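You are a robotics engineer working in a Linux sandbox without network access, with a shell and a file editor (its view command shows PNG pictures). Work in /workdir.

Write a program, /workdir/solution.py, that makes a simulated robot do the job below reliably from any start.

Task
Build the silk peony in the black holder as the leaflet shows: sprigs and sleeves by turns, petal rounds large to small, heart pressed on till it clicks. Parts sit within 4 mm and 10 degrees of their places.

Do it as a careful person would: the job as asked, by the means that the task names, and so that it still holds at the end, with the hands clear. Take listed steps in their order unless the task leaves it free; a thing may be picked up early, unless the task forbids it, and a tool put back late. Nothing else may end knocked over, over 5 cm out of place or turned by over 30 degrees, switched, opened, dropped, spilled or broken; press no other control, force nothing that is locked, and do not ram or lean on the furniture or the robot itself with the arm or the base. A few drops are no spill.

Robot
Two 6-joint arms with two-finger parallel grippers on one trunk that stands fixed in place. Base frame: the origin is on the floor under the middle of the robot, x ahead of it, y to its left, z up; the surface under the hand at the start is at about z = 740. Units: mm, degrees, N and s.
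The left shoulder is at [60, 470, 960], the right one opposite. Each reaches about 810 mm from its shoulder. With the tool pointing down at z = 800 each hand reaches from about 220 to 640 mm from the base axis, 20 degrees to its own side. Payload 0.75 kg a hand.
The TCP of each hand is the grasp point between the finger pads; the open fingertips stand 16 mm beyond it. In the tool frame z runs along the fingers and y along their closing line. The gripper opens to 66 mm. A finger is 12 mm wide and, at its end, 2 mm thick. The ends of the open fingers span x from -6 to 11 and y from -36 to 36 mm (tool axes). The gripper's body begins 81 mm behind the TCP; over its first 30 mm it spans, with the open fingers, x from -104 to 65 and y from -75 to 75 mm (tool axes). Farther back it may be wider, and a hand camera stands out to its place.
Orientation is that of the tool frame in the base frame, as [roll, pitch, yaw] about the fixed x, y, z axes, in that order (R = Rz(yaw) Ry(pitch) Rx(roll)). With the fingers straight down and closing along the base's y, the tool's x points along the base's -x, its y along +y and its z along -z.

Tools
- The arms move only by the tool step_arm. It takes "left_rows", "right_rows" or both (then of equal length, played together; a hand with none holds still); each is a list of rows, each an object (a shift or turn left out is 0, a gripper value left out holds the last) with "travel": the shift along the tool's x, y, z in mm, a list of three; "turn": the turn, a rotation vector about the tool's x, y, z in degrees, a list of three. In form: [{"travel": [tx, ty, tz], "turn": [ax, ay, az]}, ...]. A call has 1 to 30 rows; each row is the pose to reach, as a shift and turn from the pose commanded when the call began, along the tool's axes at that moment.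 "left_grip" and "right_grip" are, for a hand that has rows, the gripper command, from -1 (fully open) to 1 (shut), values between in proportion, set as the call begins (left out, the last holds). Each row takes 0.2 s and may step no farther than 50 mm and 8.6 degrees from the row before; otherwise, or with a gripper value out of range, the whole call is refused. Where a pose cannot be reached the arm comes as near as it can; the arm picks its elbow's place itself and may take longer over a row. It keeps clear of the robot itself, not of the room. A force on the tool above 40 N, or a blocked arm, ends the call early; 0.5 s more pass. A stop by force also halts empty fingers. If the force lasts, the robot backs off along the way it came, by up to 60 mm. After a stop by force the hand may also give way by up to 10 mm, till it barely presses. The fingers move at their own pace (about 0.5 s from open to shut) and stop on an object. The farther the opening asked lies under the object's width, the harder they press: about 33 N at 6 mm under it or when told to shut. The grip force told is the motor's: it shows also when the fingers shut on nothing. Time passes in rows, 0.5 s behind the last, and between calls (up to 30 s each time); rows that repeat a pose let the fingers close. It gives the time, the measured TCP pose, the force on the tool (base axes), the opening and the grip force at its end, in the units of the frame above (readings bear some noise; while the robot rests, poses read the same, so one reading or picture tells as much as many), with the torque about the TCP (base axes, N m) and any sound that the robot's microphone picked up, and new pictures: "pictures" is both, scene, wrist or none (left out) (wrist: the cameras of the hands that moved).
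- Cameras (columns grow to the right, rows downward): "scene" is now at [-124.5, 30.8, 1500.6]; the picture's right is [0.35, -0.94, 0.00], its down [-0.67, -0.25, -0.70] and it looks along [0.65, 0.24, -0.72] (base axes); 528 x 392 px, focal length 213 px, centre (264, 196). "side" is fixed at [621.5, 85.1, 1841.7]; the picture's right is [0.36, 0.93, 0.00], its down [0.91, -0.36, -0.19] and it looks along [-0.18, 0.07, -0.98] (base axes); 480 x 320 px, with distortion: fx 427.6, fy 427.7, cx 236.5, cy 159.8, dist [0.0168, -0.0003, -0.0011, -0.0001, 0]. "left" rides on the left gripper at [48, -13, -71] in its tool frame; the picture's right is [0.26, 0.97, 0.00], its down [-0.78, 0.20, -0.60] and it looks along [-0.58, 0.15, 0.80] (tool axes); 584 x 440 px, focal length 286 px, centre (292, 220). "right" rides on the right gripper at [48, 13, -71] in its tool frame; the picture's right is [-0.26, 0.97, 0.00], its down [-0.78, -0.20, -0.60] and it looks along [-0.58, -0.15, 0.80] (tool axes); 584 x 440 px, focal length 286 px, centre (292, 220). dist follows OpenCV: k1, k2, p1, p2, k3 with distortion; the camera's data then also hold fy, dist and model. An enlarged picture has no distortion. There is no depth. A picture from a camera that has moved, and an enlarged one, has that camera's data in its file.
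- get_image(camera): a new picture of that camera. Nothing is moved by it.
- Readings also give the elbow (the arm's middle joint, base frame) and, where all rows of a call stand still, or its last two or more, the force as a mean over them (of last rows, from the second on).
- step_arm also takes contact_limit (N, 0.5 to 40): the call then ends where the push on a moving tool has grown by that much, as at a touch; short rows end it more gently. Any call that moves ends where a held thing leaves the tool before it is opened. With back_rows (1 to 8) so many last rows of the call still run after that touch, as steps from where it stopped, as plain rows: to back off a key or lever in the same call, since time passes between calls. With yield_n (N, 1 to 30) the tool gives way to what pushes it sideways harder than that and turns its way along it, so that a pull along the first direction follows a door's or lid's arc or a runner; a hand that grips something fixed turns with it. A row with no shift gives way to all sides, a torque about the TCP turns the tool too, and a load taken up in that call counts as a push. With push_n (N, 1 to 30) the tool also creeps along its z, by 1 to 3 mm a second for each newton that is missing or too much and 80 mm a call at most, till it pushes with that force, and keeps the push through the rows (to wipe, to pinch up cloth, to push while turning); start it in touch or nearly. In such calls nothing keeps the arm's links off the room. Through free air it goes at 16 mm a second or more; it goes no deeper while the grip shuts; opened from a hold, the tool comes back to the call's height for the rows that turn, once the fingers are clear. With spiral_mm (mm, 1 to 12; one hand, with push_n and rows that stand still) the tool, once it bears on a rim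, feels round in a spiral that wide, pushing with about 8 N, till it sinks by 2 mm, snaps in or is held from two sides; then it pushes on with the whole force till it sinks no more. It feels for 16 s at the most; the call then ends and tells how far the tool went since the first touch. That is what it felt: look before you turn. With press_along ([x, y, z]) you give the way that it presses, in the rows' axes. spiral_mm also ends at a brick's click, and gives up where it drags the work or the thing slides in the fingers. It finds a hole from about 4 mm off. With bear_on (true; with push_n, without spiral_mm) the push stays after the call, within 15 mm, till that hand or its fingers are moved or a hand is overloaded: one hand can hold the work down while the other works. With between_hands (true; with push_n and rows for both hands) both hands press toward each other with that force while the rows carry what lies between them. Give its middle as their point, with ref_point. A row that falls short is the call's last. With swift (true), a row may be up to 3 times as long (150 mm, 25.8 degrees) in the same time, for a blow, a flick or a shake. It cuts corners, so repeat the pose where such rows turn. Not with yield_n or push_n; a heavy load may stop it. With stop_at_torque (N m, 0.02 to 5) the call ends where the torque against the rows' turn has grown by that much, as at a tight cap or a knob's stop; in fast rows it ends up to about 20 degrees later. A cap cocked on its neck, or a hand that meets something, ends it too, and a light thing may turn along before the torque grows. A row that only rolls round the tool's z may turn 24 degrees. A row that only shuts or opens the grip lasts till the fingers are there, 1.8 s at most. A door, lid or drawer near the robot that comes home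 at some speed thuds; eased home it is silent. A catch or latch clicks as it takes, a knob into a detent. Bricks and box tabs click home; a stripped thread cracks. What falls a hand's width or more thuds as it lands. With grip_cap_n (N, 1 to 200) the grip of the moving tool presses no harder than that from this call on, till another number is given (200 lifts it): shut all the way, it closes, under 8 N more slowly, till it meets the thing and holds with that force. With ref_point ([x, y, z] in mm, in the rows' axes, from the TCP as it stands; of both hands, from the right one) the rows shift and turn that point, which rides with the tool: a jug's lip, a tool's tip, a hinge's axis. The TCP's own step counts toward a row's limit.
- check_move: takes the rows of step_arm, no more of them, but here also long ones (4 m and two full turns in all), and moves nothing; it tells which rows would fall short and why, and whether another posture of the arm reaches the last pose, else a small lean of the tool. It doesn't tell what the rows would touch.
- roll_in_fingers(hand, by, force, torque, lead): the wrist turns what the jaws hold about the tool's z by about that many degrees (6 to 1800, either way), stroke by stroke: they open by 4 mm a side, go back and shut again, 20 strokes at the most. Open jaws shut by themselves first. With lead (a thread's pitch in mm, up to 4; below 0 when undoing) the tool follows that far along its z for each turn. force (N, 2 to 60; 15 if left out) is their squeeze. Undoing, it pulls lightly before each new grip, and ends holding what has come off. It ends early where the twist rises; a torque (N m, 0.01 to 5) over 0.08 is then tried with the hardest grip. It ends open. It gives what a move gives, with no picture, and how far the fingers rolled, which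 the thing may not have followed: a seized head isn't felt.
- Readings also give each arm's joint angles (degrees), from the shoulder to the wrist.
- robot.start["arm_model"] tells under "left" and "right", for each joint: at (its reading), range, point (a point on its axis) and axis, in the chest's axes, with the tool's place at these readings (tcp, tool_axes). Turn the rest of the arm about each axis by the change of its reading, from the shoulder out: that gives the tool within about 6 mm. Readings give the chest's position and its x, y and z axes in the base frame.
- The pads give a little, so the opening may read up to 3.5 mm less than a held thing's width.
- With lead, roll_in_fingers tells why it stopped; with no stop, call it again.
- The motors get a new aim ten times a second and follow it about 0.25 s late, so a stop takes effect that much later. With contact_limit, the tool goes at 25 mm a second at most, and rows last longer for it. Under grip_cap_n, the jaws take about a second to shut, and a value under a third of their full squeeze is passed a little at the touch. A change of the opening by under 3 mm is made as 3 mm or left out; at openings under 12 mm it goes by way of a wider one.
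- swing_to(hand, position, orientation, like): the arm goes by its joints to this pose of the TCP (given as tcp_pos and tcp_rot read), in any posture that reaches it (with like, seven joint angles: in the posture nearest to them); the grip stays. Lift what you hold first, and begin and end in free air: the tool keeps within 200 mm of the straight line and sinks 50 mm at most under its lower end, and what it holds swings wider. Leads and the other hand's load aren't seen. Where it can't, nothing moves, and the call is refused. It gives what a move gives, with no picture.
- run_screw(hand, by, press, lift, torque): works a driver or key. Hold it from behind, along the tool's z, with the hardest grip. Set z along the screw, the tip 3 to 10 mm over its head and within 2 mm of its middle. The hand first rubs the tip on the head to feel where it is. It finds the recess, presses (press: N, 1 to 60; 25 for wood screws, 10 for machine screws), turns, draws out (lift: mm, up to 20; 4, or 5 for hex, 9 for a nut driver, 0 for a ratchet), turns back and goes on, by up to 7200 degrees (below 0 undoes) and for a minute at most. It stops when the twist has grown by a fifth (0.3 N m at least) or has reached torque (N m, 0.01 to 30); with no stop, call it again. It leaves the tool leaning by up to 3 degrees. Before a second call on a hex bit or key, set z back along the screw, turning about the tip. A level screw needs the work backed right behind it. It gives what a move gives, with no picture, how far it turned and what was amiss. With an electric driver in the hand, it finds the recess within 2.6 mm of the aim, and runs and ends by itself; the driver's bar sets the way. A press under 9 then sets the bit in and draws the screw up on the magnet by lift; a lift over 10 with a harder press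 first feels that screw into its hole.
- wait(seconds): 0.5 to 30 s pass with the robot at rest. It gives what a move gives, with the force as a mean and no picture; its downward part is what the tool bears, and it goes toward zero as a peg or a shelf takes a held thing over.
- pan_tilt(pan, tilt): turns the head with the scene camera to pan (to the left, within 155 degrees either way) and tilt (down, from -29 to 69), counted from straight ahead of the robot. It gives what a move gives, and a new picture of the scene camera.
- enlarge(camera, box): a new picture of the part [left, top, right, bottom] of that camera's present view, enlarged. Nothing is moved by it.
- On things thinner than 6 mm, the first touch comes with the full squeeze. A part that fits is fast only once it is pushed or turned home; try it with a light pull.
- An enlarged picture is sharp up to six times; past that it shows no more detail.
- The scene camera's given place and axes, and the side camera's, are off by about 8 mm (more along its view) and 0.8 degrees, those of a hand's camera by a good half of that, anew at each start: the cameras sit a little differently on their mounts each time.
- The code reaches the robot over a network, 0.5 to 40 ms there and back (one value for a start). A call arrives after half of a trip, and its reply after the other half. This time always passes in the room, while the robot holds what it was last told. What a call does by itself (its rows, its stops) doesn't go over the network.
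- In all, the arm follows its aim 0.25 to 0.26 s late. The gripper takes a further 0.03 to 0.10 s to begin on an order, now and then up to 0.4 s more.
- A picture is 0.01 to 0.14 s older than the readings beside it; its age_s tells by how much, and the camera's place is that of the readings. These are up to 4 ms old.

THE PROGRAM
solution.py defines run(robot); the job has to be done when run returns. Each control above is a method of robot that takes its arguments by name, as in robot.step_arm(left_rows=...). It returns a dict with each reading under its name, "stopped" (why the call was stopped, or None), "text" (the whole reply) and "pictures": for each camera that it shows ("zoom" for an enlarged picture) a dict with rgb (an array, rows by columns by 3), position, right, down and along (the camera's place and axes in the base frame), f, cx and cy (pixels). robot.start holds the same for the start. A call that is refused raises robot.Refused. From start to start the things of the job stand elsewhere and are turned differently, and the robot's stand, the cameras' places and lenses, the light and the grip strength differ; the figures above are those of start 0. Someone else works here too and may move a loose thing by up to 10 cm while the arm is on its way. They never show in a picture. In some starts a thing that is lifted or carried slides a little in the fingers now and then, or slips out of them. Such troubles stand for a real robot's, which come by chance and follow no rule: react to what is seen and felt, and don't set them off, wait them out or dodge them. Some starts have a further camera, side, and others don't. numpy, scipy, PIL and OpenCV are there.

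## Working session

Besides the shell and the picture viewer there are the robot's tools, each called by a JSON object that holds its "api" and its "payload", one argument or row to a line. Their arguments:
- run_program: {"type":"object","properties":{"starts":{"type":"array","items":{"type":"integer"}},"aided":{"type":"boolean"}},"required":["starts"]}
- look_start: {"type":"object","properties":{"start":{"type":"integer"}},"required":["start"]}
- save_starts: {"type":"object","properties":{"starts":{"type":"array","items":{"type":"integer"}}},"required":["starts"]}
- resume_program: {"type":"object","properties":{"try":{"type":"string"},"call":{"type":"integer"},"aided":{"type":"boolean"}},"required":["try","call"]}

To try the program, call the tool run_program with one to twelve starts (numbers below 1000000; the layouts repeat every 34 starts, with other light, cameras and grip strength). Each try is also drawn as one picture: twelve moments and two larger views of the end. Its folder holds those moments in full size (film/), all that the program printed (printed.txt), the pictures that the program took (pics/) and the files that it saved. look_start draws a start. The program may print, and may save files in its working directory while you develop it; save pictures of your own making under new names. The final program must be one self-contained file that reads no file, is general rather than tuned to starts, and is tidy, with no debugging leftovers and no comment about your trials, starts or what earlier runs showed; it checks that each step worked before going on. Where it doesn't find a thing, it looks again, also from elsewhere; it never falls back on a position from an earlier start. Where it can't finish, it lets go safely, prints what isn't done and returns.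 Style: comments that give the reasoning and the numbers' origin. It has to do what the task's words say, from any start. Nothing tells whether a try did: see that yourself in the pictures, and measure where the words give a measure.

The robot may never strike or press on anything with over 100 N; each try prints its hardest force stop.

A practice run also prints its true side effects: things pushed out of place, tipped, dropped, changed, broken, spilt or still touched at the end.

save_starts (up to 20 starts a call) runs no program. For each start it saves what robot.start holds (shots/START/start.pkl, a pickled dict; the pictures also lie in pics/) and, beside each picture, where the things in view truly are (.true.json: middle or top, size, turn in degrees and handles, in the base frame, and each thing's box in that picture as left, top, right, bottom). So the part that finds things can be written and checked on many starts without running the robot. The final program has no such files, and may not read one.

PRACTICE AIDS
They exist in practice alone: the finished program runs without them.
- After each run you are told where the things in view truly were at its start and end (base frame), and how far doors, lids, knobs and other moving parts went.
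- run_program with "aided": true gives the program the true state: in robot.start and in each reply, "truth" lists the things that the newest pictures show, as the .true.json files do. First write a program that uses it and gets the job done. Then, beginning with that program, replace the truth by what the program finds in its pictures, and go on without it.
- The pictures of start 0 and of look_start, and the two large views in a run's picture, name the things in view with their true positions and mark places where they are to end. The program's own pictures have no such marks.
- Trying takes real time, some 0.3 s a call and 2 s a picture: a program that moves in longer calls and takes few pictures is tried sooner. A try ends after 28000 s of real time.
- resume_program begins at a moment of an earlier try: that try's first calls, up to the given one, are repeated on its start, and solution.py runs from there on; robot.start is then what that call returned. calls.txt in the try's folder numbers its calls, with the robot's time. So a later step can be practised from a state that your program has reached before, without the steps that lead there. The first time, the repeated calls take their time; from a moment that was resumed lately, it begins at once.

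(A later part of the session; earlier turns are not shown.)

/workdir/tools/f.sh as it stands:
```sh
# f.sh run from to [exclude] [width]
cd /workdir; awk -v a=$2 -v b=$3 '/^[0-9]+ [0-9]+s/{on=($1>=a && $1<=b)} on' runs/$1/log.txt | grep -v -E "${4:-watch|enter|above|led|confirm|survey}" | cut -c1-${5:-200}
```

```bash
cd /workdir; ls; sh tools/f.sh 060_start161 0 300 "watch|enter|travel|opened|survey" 200 | head -60
```

```text
__pycache__
cal
dev
pics
runs
shots
solution.py
src
start0
states
tools
view
18 1258s outline calyx [346.36 -40.71 743.5 ] [ 0.24 -0.87  0.43] 0.7851847660001914
18 1258s inspect calyx [346.36 -40.71 743.5 ] [  9.11  -7.97 -18.5 ] 0.7851847660001914
18 1258s relocate calyx right [339.18 -34.2  753.34] [370. -57. 752.] 90.3072696055604
24 1271s outline calyx [339.64 -35.16 772.75] [ 0.13 -0.77  0.63] 0.7632657656416123
24 1271s inspect calyx [339.64 -35.16 772.75] [ 0.46 -0.97 19.41] 0.7632657656416123
34 1280s down [-0.37 -0.74  1.05] [ 1.57 -0.51  0.18] [-2.7  0.8  5.4  5.2  5.3  5.5  5.6  4.3  4.1  2.8]
35 1283s gripped calyx 0.0 -80.2503563617129 -30 [-0.3   0.   -0.95] [ 6.39 -0.   14.28]
35 1283s TROUBLE the calyx was not gripped
42 1292s confirm ('sprig', 0) 19.0
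43 1292s confirm ('sleeve', 0) 22.0
56 1303s outline calyx [345.74 -40.59 744.07] [ 0.24 -0.87  0.43] 0.803487187913087
56 1303s inspect calyx [345.74 -40.59 744.07] [  8.37  -7.9  -17.93] 0.803487187913087
56 1303s relocate calyx right [339.25 -34.57 753.34] [ 433. -120.  752.] 45.164615706701
62 1316s outline calyx [339.31 -34.93 771.99] [ 0.13 -0.76  0.63] 0.7661757669761593
62 1316s inspect calyx [339.31 -34.93 771.99] [ 0.06 -0.36 18.66] 0.7661757669761593
70 1324s down [ 0.88 -0.03  0.32] [ 1.38 -0.92  0.55] [-1.6 -0.9  4.8  5.2  4.2  4.   3.5  3.7]
71 1328s gripped calyx 0.0 -80.32271339976062 -30 [-0.3   0.   -0.95] [ 7.17  0.   14.83]
71 1328s TROUBLE the calyx was not gripped
78 1337s confirm ('sprig', 0) 19.0
79 1337s confirm ('sleeve', 0) 22.0
92 1348s outline calyx [344.75 -44.86 740.13] [ 0.13 -0.82  0.56] 0.37066725323650906
92 1348s inspect calyx [344.75 -44.86 740.13] [  7.42 -12.14 -21.87] 0.37066725323650906
92 1348s relocate calyx right [337.13 -33.55 753.34] [370. -57. 752.] -261.04343639006174
98 1360s outline calyx [339.35 -35.16 772.02] [ 0.11 -0.76  0.64] 0.7857468045785724
98 1360s inspect calyx [339.35 -35.16 772.02] [ 2.22 -1.61 18.68] 0.7857468045785724
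106 1368s down [-1.18 -0.75 -0.17] [ 0.55 -0.32  0.09] [-1.3  3.   4.8  3.8  5.6  4.7  5.3  5. ]
107 1371s gripped calyx 0.0 -82.13759612527782 -30 [-0.31  0.   -0.95] [ 3.54 -0.   15.32]
107 1371s TROUBLE the calyx was not gripped
114 1380s confirm ('sprig', 0) 19.0
115 1380s confirm ('sleeve', 0) 22.0
128 1391s outline calyx [344.88 -39.52 745.82] [ 0.24 -0.87  0.44] 0.8025966475161166
128 1391s inspect calyx [344.88 -39.52 745.82] [  7.59  -6.82 -16.18] 0.8025966475161166
128 1391s relocate calyx right [339.53 -34.76 753.34] [ 433. -120.  752.] 45.508905339150914
134 1404s outline calyx [339.36 -34.87 772.72] [ 0.13 -0.77  0.63] 0.7669755541947783
134 1404s inspect calyx [339.36 -34.87 772.72] [-0.17 -0.11 19.38] 0.7669755541947783
143 1412s down [-0.22 -1.01  1.01] [ 1.89 -0.7   0.3 ] [-2.2  0.4  4.5  5.8  4.7  4.2  5.1  4.2  3.3]
144 1416s gripped calyx 0.0 -80.42416939407474 -30 [-0.3   0.   -0.95] [ 5.42  0.   13.11]
144 1416s TROUBLE the calyx was not gripped
151 1425s confirm ('sprig', 0) 19.0
152 1425s confirm ('sleeve', 0) 22.0
165 1436s outline calyx [345.99 -40.74 744.19] [ 0.25 -0.87  0.42] 0.839546824283901
165 1436s inspect calyx [345.99 -40.74 744.19] [  8.64  -7.98 -17.81] 0.839546824283901
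165 1436s relocate calyx right [339.6  -34.85 753.34] [ 433. -120.  752.] 45.891445256877574
171 1449s outline calyx [339.11 -35.33 771.92] [ 0.13 -0.76  0.63] 0.7686716597618932
171 1449s inspect calyx [339.11 -35.33 771.92] [-0.49 -0.48 18.59] 0.7686716597618932
178 1455s down [-0.71 -0.47 -0.5 ] [ 0.58 -0.41 -0.21] [-2.7  0.7  5.   4.8  4.8  5.3  5.6]
179 1459s gripped calyx 0.0 -80.28053764321972 -30 [-0.31  0.   -0.95] [ 4.04 -0.   15.89]
179 1459s TROUBLE the calyx was not gripped
186 1468s confirm ('sprig', 0) 19.0
187 1468s confirm ('sleeve', 0) 22.0
200 1479s outline calyx [346.46 -47.12 737.32] [ 0.16 -0.85  0.51] 0.4833059475030789
200 1479s inspect calyx [346.46 -47.12 737.32] [  8.99 -14.39 -24.68] 0.4833059475030789
200 1479s relocate calyx right [337.27 -33.57 753.34] [ 433. -120.  752.] 40.89783725571502
206 1492s outline calyx [339.73 -35.17 772.8 ] [ 0.13 -0.78  0.62] 0.7843068282200584
206 1492s inspect calyx [339.73 -35.17 772.8 ] [ 2.46 -1.6  19.46] 0.7843068282200584
214 1499s down [-0.25 -1.06  1.19] [ 0.73 -0.19 -0.31] [-0.8  3.1  4.4  4.1  4.7  5.6  5.   3.4]
215 1503s gripped calyx 0.0 -80.58222424340802 -30 [-0.31  0.   -0.95] [ 5.86  0.   13.31]
215 1503s TROUBLE the calyx was not gripped
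222 1512s confirm ('sprig', 0) 19.0
223 1512s confirm ('sleeve', 0) 22.0
```

```bash
cd /workdir; wc -l src/*; cat src/50_room.py
```

```text
  112 src/10_base.py
  206 src/20_arm.py
  269 src/30_survey.py
  120 src/35_close.py
   80 src/40_calibrate.py
  174 src/50_room.py
  358 src/70_job.py
  392 src/80_flower.py
   26 src/dev_head.py
 1737 total
# ---------------------------------------------------------- keeping the hands clear

PAD = np.array([3.7, 0.0, 15.3])        # middle of the fingertips' 10 mm wide end, as the hand cameras show it
FLOWER_RADIUS = 72                      # half a sprig
SPAN = 720                              # how far from its shoulder a leaning hand still takes things off the table


def reach(side, points):
    return norm((points - SHOULDER[side])[..., :2])


def shared(points):
    """Whether both hands get there. That patch is small, and all parts from the right have to pass through it."""
    return np.maximum(reach("left", points), reach("right", points)) < SPAN


def finger_points(opening):
    """Points on the fingers, which widen by 16 and 12 degrees and thicken from 10 mm behind their ends on."""
    return np.array([[x, way * (opening / 2 + thick), PAD[2] - back] for back in (0, 3, 6, 10, 15, 20, 27, 35, 45, 55)
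                     for x in np.linspace(-1.4 - 0.29 * back, 8.9 + 0.22 * back, 4)
                     for thick in (0, 2.5 + 0.35 * max(0, back - 10)) for way in (-1, 1)])


# The gripper's body is a cross: the fingers' rail along y, and a narrower part along x.
BODY = np.array([[x, y, z] for x in np.linspace(-104, 65, 8) for y in np.linspace(-75, 75, 7) for z in (-81, -112, -145)
                 if abs(y) < 30 or abs(x) < 35] + [[48, -13, -62], [48, 13, -62]])


def arm_points(arm, joints, hand):
    """The hand's points (tool axes) and points round the forearm in the base frame, for each set of joint angles."""
    tcp, axes, wrist, elbow = true_chain(arm.side, np.atleast_2d(joints), arm.errors)
    spine = wrist[:, None] + (elbow - wrist)[:, None] * np.linspace(0, 0.8, 9)[:, None]
    forearm = (spine[:, :, None] + 40 * np.r_[np.eye(3), -np.eye(3)]).reshape(len(tcp), -1, 3)
    return np.concatenate([tcp[:, None] + hand @ axes.transpose(0, 2, 1), forearm], 1)


class Room:
    """How high things stand on the table, cell by cell of the survey's chart."""

    def __init__(self, survey):
        self.chart = chart = survey.chart
        colours = survey.colours
        bare = survey.open & (colours.strength < 0.14) & (colours.light > -0.7)
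        even = (abs(colours.blue - colours.red) < 0.08) & (ndimage.gaussian_gradient_magnitude(colours.light, 1.5) < 0.02)
        self.table = chart.outline(chart.points[tuple(blobs(~grown(~(bare & even), 6), 1)[0].T)])
        # Things may be put where there is no wood, even under a part. The table's edge shows up to 25 mm too near.
        wood = ~grown(~grown(~grown(~(colours["wood"] & survey.open), 1), 13), 12)
        self.spare = ~grown(~self.table, 25) & ~wood
        other = self.table & survey.open & ~bare
        for part in survey.parts:
            for middle, radius, top in part.discs():
                other &= ~chart.outline(cylinder(middle, radius + 5, TABLE, top + 4), survey.eye)
        # Bare wood is the flat pin board or the stem's rest; what else is there is taken to be 40 mm high.
        self.fixed = np.where(grown(~grown(~other, 2), 3), TABLE + 9, TABLE)
        self.fixed[other & grown(~grown(~(other & ~colours["wood"]), 5), 20)] = TABLE + 40
        for cells in blobs(survey.paper, 3000):
            sheet = np.zeros(chart.shape, bool)
            sheet[tuple(cells.T)] = True
            sheet &= self.table[np.maximum(sheet.argmax(0) - 15, 0), np.arange(chart.shape[1])]      # it stands on the table
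            if (colours.strength[sheet] > 0.3).sum() > 0.004 * sheet.sum():   # printed, so no wall: 235 mm high, leaning back a little
                self.fixed = np.maximum(self.fixed, TABLE + np.minimum(5 * np.cumsum(sheet, 0) * sheet, 235))
        self.fixed[[0, -1]] = self.fixed[:, [0, -1]] = TABLE

    def heights(self, discs):
        heights = self.fixed.astype(np.float32)
        for middle, radius, top in discs:
            mask = self.chart.outline(circle(middle, radius))
            heights[mask] = np.maximum(heights[mask], top)
        return Heights(self.chart, heights)


class Heights:
    def __init__(self, chart, heights):
        self.chart, self.exact = chart, heights
        self.wide = cv2.dilate(heights, (disc(16) > 0.5).astype(np.uint8))     # nothing slips between points 25 mm apart

    def gap(self, points, exact=False):
        """Least height of the points over what stands below them, or distance from the robot's trunk."""
        gaps = points[..., 2] - (self.exact if exact else self.wide)[self.chart.index(points)]
        trunk = np.maximum(points[..., 0] - 80, abs(points[..., 1]) - 300)
        beam = np.maximum(points[..., 0] - 140, points[..., 2] - 990)       # it carries the shoulders
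        return np.min([gaps, trunk, beam], 0).min(-1)


def clearance(arm, other, heights):
    """A function that gives, for sets of joint angles, the arm's room to the things and to the other arm."""
    hand = np.r_[BODY, finger_points(arm.opening())[::5], arm.load]
    obstacle = cKDTree(arm_points(other, other.joints(), np.r_[BODY, finger_points(other.opening()), other.load])[0])

    def room_at(joints):
        points = arm_points(arm, joints, hand)
        return np.minimum(heights.gap(points), obstacle.query(points, distance_upper_bound=80)[0].min(-1) - 15)

    return room_at


def plan_path(start, goal, room_at):
    """Corners in joint space of a free way from start to goal, by random trees from both ends; None if none is found."""

    def advance(a, b):
        # A rising arm sags up to 20 mm under its command, so 35 mm are kept; near an end, where it is slow, less.
        joints = np.linspace(a, b, int(abs(b - a).max() / 2) + 2)
        from_end = np.minimum(norm(joints[:, :3] - start[:3]), norm(joints[:, :3] - goal[:3]))
        free = (room_at(joints) > np.minimum(5 + 2 * from_end, 35)) | (from_end < 2.5)
        return b if free.all() else joints[max(0, free.argmin() - 2)]

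    def grow(tree, target):
        way = min(tree, key=lambda way: norm((way[-1] - target) * weights))
        tree.append(way + [advance(way[-1], target)])
        return tree[-1]

    def shorten(way):
        corners = [way[0]]
        while len(way) > 1:
            way = way[next((k for k in range(len(way) - 1, 1, -1) if advance(way[0], way[k]) is way[k]), 1):]
            corners.append(way[0])
        return corners

    random, weights = np.random.default_rng(0), np.array([1, 1, 1, 0.3, 0.5, 0.2])
    if advance(start, goal) is goal:
        return [goal]
    trees, ways = ([[start]], [[goal]]), []
    for count in range(600):
        target = start + (goal - start) * random.uniform() + random.normal(size=6) * [15, 20, 20, 5, 10, 5]
        first = grow(trees[count % 2], np.clip(target, np.r_[JOINT_LOW[:4], 15, JOINT_LOW[5]], JOINT_HIGH))
        second = grow(trees[1 - count % 2], first[-1])
        if second[-1] is first[-1]:
            ways.append(shorten(second + first[-2::-1] if count % 2 else first + second[-2::-1]))
            if len(ways) == 8:
                break
    return min(ways, key=lambda way: norm(np.diff(way, axis=0) * weights).sum())[1:] if ways else None


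# -------------------------------------------------------------------- grasps

# Height of the fingertips over the part's underside, its width there, the opening to come down with, and the squeeze.
# The calyx's sepals leave only the top of its hub free, and a hard squeeze wedges the fingers on them.
# The stamen ring is held by its filaments.
GRIP = {"round": (3.8, 13, 21, 200), "sprig": (3.5, 13, 22, 200), "sleeve": (11, 11, 24, 200), "calyx": (8.5, 13, 18, 12),
        "stamen": (10, 21, 30, 10), "heart": (11, 16, 27, 200), "stem": (52, 11, 36, 200)}
STEEPEST = {70: 30, 84: 34, 98: 40, 122: 55}        # the most that fingers in a cup can lean without touching its rim; else 43
# The two smallest cups leave no room for fingers round their hubs. They are held by the rim, 9 mm up the fingers.
OUTSIDE = {42: (18, 40, 54, 10), 56: (22, 54, 66, 10)}
SEPALS = 3, 35, 50, 10          # a tipped calyx is pinched between the tips of two sepals, only to set it up again


class Grasp:
    """The fingers close level, leaning by tilt toward yaw; their point offset (tool axes) comes to point."""

    def __init__(self, part, yaw, tilt):
        self.yaw, self.tilt, self.axes = yaw, tilt, lean(yaw, tilt)
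        grip = SEPALS if part.kind == "calyx" and part.lying() else OUTSIDE.get(part.width, GRIP[part.kind])
        self.height, self.width, self.opening, self.force = grip
        axis, self.point = part.axis, part.top - part.axis * (HUB_HEIGHT[part.kind] - self.height)
        if part.lying():                # the fingertips reach past its axis, as far as the table lets them
            self.offset = PAD - [0, 0, 5 if part.kind == "stem" and self.point[2] > STEM_REST - 4 else 2]
            if part.kind == "sleeve" and axis @ self.axes[:, 2] > 0:
                axis = -axis
        elif part.width in OUTSIDE:
            self.offset = PAD - [0, 0, 9]
        else:                           # the lower corner of a leaning fingertip stays close to that height
            drop = 0.7 if part.kind == "calyx" else 1.8
            self.offset = PAD + [np.sign(tilt) * np.clip(5.2 - drop / max(abs(np.sin(np.radians(tilt))), 0.1), 0, 3), 0, 0]
        self.tcp = self.point - self.axes @ self.offset
        # A toppled part can be taken in one way only, so the fingers may then brush a leaf, which is charted 3 mm too high.
        self.room = -5 if part.lying() and part.kind != "stem" else 0.5
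        self.up = unit(self.axes.T @ axis * [1, 0, 1])      # the part's axis and the middle of its underside, in tool axes
        self.foot = self.offset - self.up * self.height

    def upright(self, yaw, askew=0):
        """Tool axes that hold the part upright, or leaning by askew with the hand."""
        return lean(yaw, np.degrees(np.arctan2(-self.up[0], -self.up[2])) + askew)
```

```bash
cd /workdir; cat src/70_job.py
```

```text
# ----------------------------------------------------------------- the table

class Bench:
    """Seeing and moving things on the table."""

    def __init__(self, robot):
        self.link, self.robot = Link(robot), robot
        self.left, self.right = Arm(self.link, "left"), Arm(self.link, "right")
        self.arms = [self.left, self.right]
        self.scene = self.white = self.room = None
        self.parts = []                     # what stands on the table
        self.tip, self.done = None, 0       # the wire's tip, and how many of the steps are done
        self.held = None                    # arm, part and grasp
        self.setbacks = 0                   # within the present step
        self.margin = 0                     # round the flower

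    def find(self, kind, width=0):
        return [part for part in self.parts if part.kind == kind and part.width == width]

    def flower(self):
        """What the stem and the parts on it take up, as in Part.discs. A sprig may point any way."""
        discs = [(self.tip, 8, TIP + 10)] if self.done else []
        for (kind, width), seat in list(zip(STEPS, SEATS))[1:self.done]:
            _, radius, top = Part(kind, seat * UP, width=width).discs()[-1]
            discs.append((self.tip, (FLOWER_RADIUS if kind == "sprig" else radius) + self.margin, top))
        return discs

    def heights(self, *without):
        return self.room.heights([disc for part in self.parts if part not in without for disc in part.discs()] + self.flower())

    def other(self, arm):
        return self.right if arm is self.left else self.left

    def room_for(self, arm, heights=None):
        return clearance(arm, self.other(arm), heights or self.heights())

    def travel(self, arm, joints, heights=None):
        corners = None if joints is None else plan_path(arm.joints(), joints, self.room_for(arm, heights))
        log("travel", arm.side, joints, corners and len(corners))
        if corners is None:
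            raise Trouble(f"the {arm.side} arm has no free way")
        arm.follow(corners)

    def park(self, arm):
        """Out of the scene camera's view of the table, and out of the other arm's way."""
        joints = arm.solve(np.array([290, -520 * MIRROR[arm.side], 1080.0]), lean(-10 * MIRROR[arm.side], 10))
        if self.room is None:               # the hands start far above the table
            arm.follow([joints])
        elif abs(arm.joints() - joints).max() > 8:
            self.travel(arm, joints)

    def park_both(self):
        for arm in self.arms:
            self.park(arm)

    def scene_view(self, point, width):
        box = enlarge_box(View(self.robot.start["pictures"]["scene"], *self.scene), point, width)
        return View(self.robot.enlarge(camera="scene", box=box)["pictures"]["zoom"], *self.scene)

    def scene_views(self):
        self.park_both()
        return [self.scene_view(np.array([x, y, TABLE]), 400) for y in (-360, -80, 200, 480) for x in (370, 640)]

    def flower_outline(self):
        return cylinder(self.tip, max(radius for _, radius, _ in self.flower()) + 6, TABLE + 45, TIP + 10) if self.done else None

    def survey(self, views):
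        survey = Survey(views, self.white, self.flower_outline())
        # What stood on the table where the flower now hides it is taken to be still there.
        hidden = [part for part in self.parts if self.done and part.top[2] < TABLE + 100 and survey.hides(part)]
        self.parts, self.room = survey.parts + hidden, Room(survey)
        # A calyx that is tipped or lies on a sprig shows only in part, and so passes for one sleeve too many.
        sleeves, sprigs = self.find("sleeve"), self.find("sprig")
        if len(sleeves) > STEPS[self.done:].count(("sleeve", 0)) and not self.find("calyx"):
            min(sleeves, key=lambda part: min((norm(part.top - sprig.top) for sprig in sprigs), default=0)).kind = "calyx"
        log("survey", [(str(p), p.top.round().tolist()) for p in self.parts], len(hidden))

    def search(self, kind, width):
        """Look for such a part with the hands' cameras, all round the holder: the flower hides some table from the head."""
        marks = circle(at_height(self.tip, TABLE), 170, 8)
        for arm in self.arms:
            arm.set_opening(66)
            for joints in study_poses(arm, marks, 10):
                if not self.find(kind, width) and self.room_for(arm)(joints)[0] > 35:
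                    self.travel(arm, joints)
                    view = arm.look()
                    view.covered = arm.covered
                    seen = Survey([view], arm.white, self.flower_outline()).parts
                    log("search", [(str(p), p.top.round().tolist()) for p in seen])
                    self.parts += [part for part in seen if (part.kind, part.width) == (kind, width)]
            self.park(arm)

    def calibrate(self):
        """The readings are degrees off. The hubs, seen from many postures and by the scene camera, tell by how much."""
        told = self.scene = told_pose(self.link.move("pan_tilt", pan=8, tilt=47)["pictures"]["scene"])
        tiles = self.scene_views()
        self.white = table_colour(tiles)
        self.survey(tiles)
        studies = []
        for arm in self.arms:
            views = []
            for joints in study_poses(arm, [part.top for part in self.parts if part.kind in ("round", "holder", "sprig")], 14):
                self.travel(arm, joints)
                views.append(arm.look())
            self.park(arm)
            arm.covered, arm.corners = find_fingers(arm, views)
            for view in views:
                view.covered = arm.covered
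            arm.white = table_colour(views)
            studies.append((views, arm.white))
        # First only the rounds and the holder, which cannot be mistaken for each other; then every hole, close to its place.
        for window, kinds in ((60, ("round", "holder")), (9, ("round", "holder", "sprig", "calyx", "sleeve"))):
            parts = [part for part in self.parts if part.kind in kinds]
            sightings = [[(number, pixel - view.centre, view.focal, view.joints) for view in views for number, part in enumerate(parts)
                          if views is tiles or norm(view.place - part.top) < 450
                          if (pixel := find_hole(view, white, part, 9 if views is tiles else window)) is not None]
                         for views, white in studies + [(tiles, self.white)]]
            if min(map(len, sightings)) < 8:
                raise Trouble("too few hubs were seen to calibrate the arms")
            values, miss = adjust(self.arms, told, parts, sightings)
            self.scene = told[0] + values[36:39], turn(values[39:42]) @ told[1]
            for arm, errors, (views, _) in zip(self.arms, values[:36].reshape(2, 18), studies):
                arm.errors = errors
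                for view in views:
                    view.place, view.axes = arm.camera(view.joints)
            for view in tiles:
                view.place, view.axes = self.scene
            self.survey(tiles)
        log("calibrated", miss, list(map(len, sightings)), values[:42])
        for part, top in zip(parts, values[42:].reshape(-1, 3)):
            twin = min(self.find(part.kind, part.width), key=lambda other: norm(other.top - top))
            if norm(twin.top - top) < 14 and top[2] > twin.top[2] - 2.5:        # else it was another part's hole
                twin.top = top

    def fits(self, arm, grasp, heights, elbow):
        """Whether the arm gets to the grasp and out again, its elbow bent by that much at least, touching nothing."""
        joints = arm.solve(grasp.tcp, grasp.axes)
        return (joints is not None and joints[2] > elbow and joints[1] < JOINT_HIGH[1] - (elbow - JOINT_LOW[2]) / 4
                and (grasp.tcp - HAND * grasp.axes[:, 2])[0] > 258      # check_move refuses low wrists nearer than 250
                and heights.gap(grasp.tcp + finger_points(grasp.opening + 1) @ grasp.axes.T, exact=True) > grasp.room
                and heights.gap(arm_points(arm, joints, BODY))[0] > 8
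                and arm.solve(grasp.tcp + 45 * UP - 8 * arm.outward(grasp.tcp), grasp.axes) is not None)

    def grasps(self, arm, part, heights, elbows=(36, 22)):
        """The ways in which the arm can take the part, best first."""
        out = azimuth_of(arm.outward(part.top))
        if part.lying():                  # leaning back, so that a quarter turn forward sets it upright
            halves = (0, 180) if part.kind == "sleeve" else (0,)
            options = [(abs(tilt + 30) / 10, azimuth_of(part.axis) + half, tilt) for half in halves for tilt in (-30, -15, 0, 15, 30)]
        else:
            yaws = [(0, out + swing) for swing in range(-180, 180, 15)]
            if part.kind == "sprig":        # the fingers must come down between the leaves
                yaws = [(abs(skew) / 12, part.yaw + half + skew) for half in (0, 180) for skew in range(-40, 41, 10)]
            options = [(cost + abs(tilt - 18) / 8, yaw, tilt) for cost, yaw in yaws for tilt in (-25, -12, 0, 10, 18, 24, 30, *range(34, 56, 3))
                       if tilt <= STEEPEST.get(part.width, 43)]
        random = np.random.default_rng(self.setbacks)       # what has failed is not tried in just the same way again
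        options.sort(key=lambda option: option[0] + abs(wrap(option[1] - out)) / 45 + min(self.setbacks, 1) * random.uniform())
        if reach(arm.side, part.top) < SPAN + 30:
            for elbow, (_, yaw, tilt) in itertools.product(elbows, options):
                if self.fits(arm, grasp := Grasp(part, yaw, tilt), heights, elbow):
                    yield grasp

    def come_down(self, arm, offset, point, axes, tolerance):
        """Ever shorter steps, all downward and outward: joints that never reverse keep their lag, so the last is exact."""
        out, pushes = arm.outward(point), []
        for height in (28, 18, 11, 6, 3, 1, 0, 0, 0, 0):
            goal = point + height * (UP - 0.2 * out)
            goal[2] = min(goal[2], arm.point(offset)[2])
            arm.approach(offset, goal, axes if height > 10 else None, pace=4)
            miss = point - arm.point(offset)
            pushes.append(arm.value("wrist_force")[2])
            if height < 4 and miss[2] > -0.8 and norm(miss[:2]) < tolerance + max(miss[2], 0) / 3:      # each correction lets it sag
                break
            if height < 15 and pushes[-1] > max(np.median(pushes[:3]), 3) + 6:       # sinking joints read 3 N or more; this is a touch
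                break
        log("down", miss, turn_of(arm.pose()[1] @ axes.T), np.array(pushes))
        return miss

    def inspect(self, arm, part, views):
        """Set the part's place, and how a small one lies, by close pictures from two sides."""
        top, axis, miss = None, UP, np.inf
        if part.kind in PROFILE:
            top, axis, miss = fit_outline(views, arm.white, part)
            log("outline", part, top, axis, miss)
        tipped = part.kind == "calyx" and miss < 1.2 and 0.3 < axis[2] < 0.85       # shadows under its sepals would pass for its hole
        if miss > 0.45 and not (tipped or part.lying()):        # no round outline of its own, or one that merges with a neighbour's
            pixels = [match_hole(view, arm.white, part, 26 if part.width else 18, part.top) for view in views]
            if all(pixel is not None for pixel in pixels):
                (top, miss), axis = triangulate(views, pixels), UP
        if miss > 2.5 or top is None or axis[2] < -0.5:
            raise Trouble(f"the {part} is not where it was, or stands on its head")
        log("inspect", part, top, top - part.top, miss)
        # The depth is the least sure, but the table, the 8 mm pin board and the stem's rest are level and of known height.
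        height = top[2] - 2 * miss
        if axis[2] > 0.99:
            axis, level = UP, TABLE + HUB_HEIGHT[part.kind] + 8 * (height > TABLE + HUB_HEIGHT[part.kind] + 4)
        elif abs(axis[2]) < 0.25 and part.kind == "stem":
            axis, level = heading(azimuth_of(axis)), STEM_REST if top[2] > STEM_REST - 6 else TABLE + 5.5
        elif abs(axis[2]) < 0.14 and part.kind == "sleeve":
            axis, level = heading(azimuth_of(axis)), TABLE + 5.5 + 8 * (top[2] > TABLE + 9.5)
        else:                           # it rests on the lowest point of its outline
            if tipped:
                axis = turn(TIPPED * heading(azimuth_of(axis) + 90)) @ UP
            level = TABLE + max((HUB_HEIGHT[part.kind] - z) * axis[2] + radius * norm(axis[:2]) for radius, z in PROFILE[part.kind])
        if height < level + (10 if part.kind == "stem" else 3.5):
            top = views[-1].on_level(views[-1].pixel(top), level)
        part.top, part.axis = top, axis

    def first_look(self, arm, part, grasp, heights):
        """A posture above the grasp and to its side, so that this view and the one from just above it give the depth."""
        hand = np.r_[BODY, finger_points(grasp.opening)]
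        needed = np.concatenate([circle(part.top - part.axis * HUB_HEIGHT[part.kind] * share, 14, 8) for share in (0, 0.5, 1)])
        for aside, up, back in itertools.product((50, -50, 30, -30, 0), (100, 70), (25, 0, 50, -25, 75)):
            joints = arm.solve(grasp.tcp + up * UP - back * heading(grasp.yaw) + aside * grasp.axes[:, 1], grasp.axes)
            if joints is not None and arm.sees(joints, needed) and heights.gap(arm_points(arm, joints, hand))[0] > 20:
                return joints
        return arm.solve(grasp.tcp + 45 * UP - 8 * arm.outward(part.top), grasp.axes)

    def take(self, arm, part, grasp):
        """Look at the part closely, grip it and lift it. False if it lies otherwise or elsewhere than the grasp was meant for."""
        self.park(self.other(arm))
        heights, out = self.heights(), arm.outward(part.top)
        arm.set_opening(grasp.opening)
        self.travel(arm, self.first_look(arm, part, grasp, heights), heights)
        middle, width = part.top - part.axis * HUB_HEIGHT[part.kind] / 2, max(75, 50 + 1.4 * HUB_HEIGHT[part.kind])
        views = [arm.look(middle, width + 20)]
        arm.approach(grasp.offset, grasp.point + 42 * UP - 8 * out, grasp.axes)
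        if not arm.sees(arm.joints(), circle(part.top, 6, 8)):      # the camera sits 13 mm aside: let it look between the fingers
            arm.approach(grasp.offset, grasp.point + 42 * UP + 0.45 * arm.mount[0][1] * grasp.axes[:, 1], grasp.axes)
        views.append(arm.look(middle, width))
        top, axis = part.top, part.axis
        self.inspect(arm, part, views)
        if abs(axis @ part.axis) < 0.7 or norm((top - part.top)[:2]) > 15:
            return False
        grasp = Grasp(part, azimuth_of(part.axis * np.sign(part.axis @ heading(grasp.yaw))) if part.lying() else grasp.yaw, grasp.tilt)
        tolerance = min((grasp.opening - grasp.width) / 6, 1.8)
        if self.come_down(arm, grasp.offset, grasp.point, grasp.axes, tolerance)[2] > 2.2:      # a joint gave way: once more
            arm.leave(45 * UP - 10 * out)
            self.come_down(arm, grasp.offset, grasp.point, grasp.axes, 1.5 * tolerance)
        arm.set_opening(0, grip_cap_n=grasp.force)
        # The fingers have centred it; along their other axes it sits where it stood.
        tcp, axes = arm.pose()
        grasp.up = unit(axes.T @ grasp.axes @ grasp.up * [1, 0, 1])
        grasp.foot = axes.T @ (grasp.tcp + grasp.axes @ grasp.foot - tcp) * [1, 0, 1]
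        log("gripped", part, arm.opening(), grasp.yaw, grasp.tilt, grasp.up, grasp.foot)
        if not -4 < arm.opening() - grasp.width < 2:
            raise Trouble(f"the {part} was not gripped")
        self.parts.remove(part)
        self.held = arm, part, grasp
        arm.load = (np.concatenate([circle(at_height(middle, z), radius, 12) for middle, radius, top in part.discs()[::2]
                                    for z in (top, grasp.point[2] - 4)]) - tcp) @ axes
        arm.leave(75 * UP - 12 * out)
        if not self.holds():
            raise Trouble(f"the {part} did not stay in the fingers")
        return True

    def holds(self):
        return self.held is not None and self.held[0].opening() > 4

    def let_go(self, opening, away):
        arm = self.held[0]
        self.held, arm.load = None, arm.load[:0]
        arm.set_opening(opening)
        log("opened", opening, arm.opening())
        arm.leave(away)

    def free_place(self, arm, part, grasp, wanted, passing):
        """The part as it would stand on the handiest bare spot that is wanted, and the yaw of the hand that puts it there.

        The spot is in the left hand's reach if the part is passing, else outside the shared patch."""
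        chart, heights = self.room.chart, self.heights()
        room = cv2.distanceTransform(np.uint8(self.room.spare & (heights.exact == TABLE)), cv2.DIST_L2, 5)
        spots = chart.points[::9, ::9].reshape(-1, 3) * [1, 1, 0] + TABLE * UP
        far = np.maximum(reach(arm.side, spots), reach("left", spots) * passing)
        usable = (far < SPAN - 10) & (passing | ~shared(spots)) & (room[chart.index(spots)] > 20)
        spots, far = spots[usable], far[usable]
        cost = norm(spots - part.top) / 3 + 2 * np.maximum(0, far - 560) + 6 * np.maximum(0, 45 - room[chart.index(spots)])
        options, refused = [], []
        for swing in range(-180, 180, 15):
            askew = abs(wrap(grasp.yaw + swing - azimuth_of((spots - SHOULDER[arm.side]).T)))
            free = np.all([room[chart.index(spots + middle)] > radius + 6 for middle, radius, _ in part.moved(0 * UP, swing).discs()], 0)
            options += [(cost[k] + askew[k], k, swing) for k in np.flatnonzero(free & (askew < (181 if part.lying() else 80)))]
        for _, k, swing in sorted(options):
            moved, turned = part.moved(spots[k], swing), swing * (part.kind == "sprig" or part.lying())
            if any(turned == other and norm(spots[k] - spot) < 20 for spot, other in refused):
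                continue
            if self.fits(arm, Grasp(moved, grasp.yaw + swing, grasp.tilt + TIPPED * (part.lying() and not moved.lying())), heights, 32):
                if wanted(moved):
                    return moved, grasp.yaw + swing
                refused.append((spots[k], turned))
        return None

    def put(self, moved, yaw):
        """Set the held part down in that place."""
        arm, part, grasp = self.held
        goal, out = Grasp(moved, yaw, grasp.tilt), arm.outward(moved.top)
        axes = goal.axes if moved.lying() else grasp.upright(yaw)
        point = goal.tcp + goal.axes @ goal.foot
        self.travel(arm, arm.solve(point + 45 * UP - 8 * out - axes @ grasp.foot, axes))
        self.come_down(arm, grasp.foot, point, axes, 4)
        part.top, part.yaw, part.axis = moved.top, moved.yaw, moved.axis
        self.parts.append(part)
        self.let_go(grasp.opening, 75 * UP - 12 * out)

    def relocation(self, part, wanted, arms=None, passing=True):
        """Arm, grasp, place and yaw that bring the part to a free place that is wanted; None if none of the arms can."""
        for arm in arms or sorted(self.arms, key=lambda arm: reach(arm.side, part.top)):
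            least = -90
            for grasp in itertools.islice(self.grasps(arm, part, self.heights(part)), 100):
                if grasp.tilt > least:          # only a hand that leans more gets farther
                    if place := self.free_place(arm, part, grasp, wanted, passing):
                        return arm, grasp, *place
                    least = grasp.tilt + 8
        return None

    def relocate(self, part, *wishes):
        """False if there is no way. True if the part was moved, or was found to lie otherwise than was thought."""
        if plan := self.relocation(part, *wishes):
            arm, grasp, moved, yaw = plan
            log("relocate", part, arm.side, part.top, moved.top, yaw)
            if self.take(arm, part, grasp):
                self.put(moved, yaw)
        return plan is not None

    def draw_near(self, part):
        """Lift a cup whose hub is out of reach by its nearest petal, and set it down closer. False if neither hand can."""
        heights, radius = self.heights(part), part.width / 2
        for arm, far, aside, tilt in itertools.product(sorted(self.arms, key=lambda arm: reach(arm.side, part.top)),
                                                       (70, 50, 30), (0, 20, -20, 40, -40, 55, -55), (25, 35, 45)):
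            # One finger goes inside the cup and one outside, 9 mm down its wall, which slopes like the hand.
            out = arm.outward(part.top)
            way, grasp = -heading(azimuth_of(out) + aside), Grasp(part, azimuth_of(out), tilt)
            grasp.axes, grasp.opening = grasp.axes @ turn([0, 0, 90 * MIRROR[arm.side]]), 24
            point = at_height(part.top - out * (radius - 4), TABLE + CUP_HEIGHT[part.width] - 9)
            grasp.tcp, end = point - grasp.axes @ PAD, copy.copy(grasp)
            end.tcp = grasp.tcp + far * way
            lane = np.concatenate([circle(part.top + way * along, radius + 4) for along in range(20, far + 11, 10)])
            if (heights.exact[heights.chart.index(lane)] == TABLE).all() and all(self.fits(arm, pose, heights, 22) for pose in (grasp, end)):
                log("draw", part, arm.side, part.top, far, aside, tilt)
                self.park(self.other(arm))
                arm.set_opening(grasp.opening)
                self.travel(arm, arm.solve(grasp.tcp + 45 * UP - 8 * out, grasp.axes))
                self.come_down(arm, PAD, point, grasp.axes, 2)
                arm.set_opening(0, grip_cap_n=8)
                log("pinched", arm.opening(), arm.value("grip_force"), arm.value("wrist_force"))
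                log("look", arm.look(part.top, 110) and "")
                arm.leave(30 * UP - 6 * out)
                arm.approach(PAD, point + far * way + 30 * UP - 8 * out, grasp.axes)
                log("look", arm.look(part.top + far * way + 20 * UP, 110) and "")
                self.come_down(arm, PAD, point + far * way + UP, grasp.axes, 4)
                arm.set_opening(grasp.opening)
                part.top = part.top + far * way
                log("look", arm.look(part.top, 110) and "")
                arm.leave(60 * UP - 30 * out)
                return True
        return False
```

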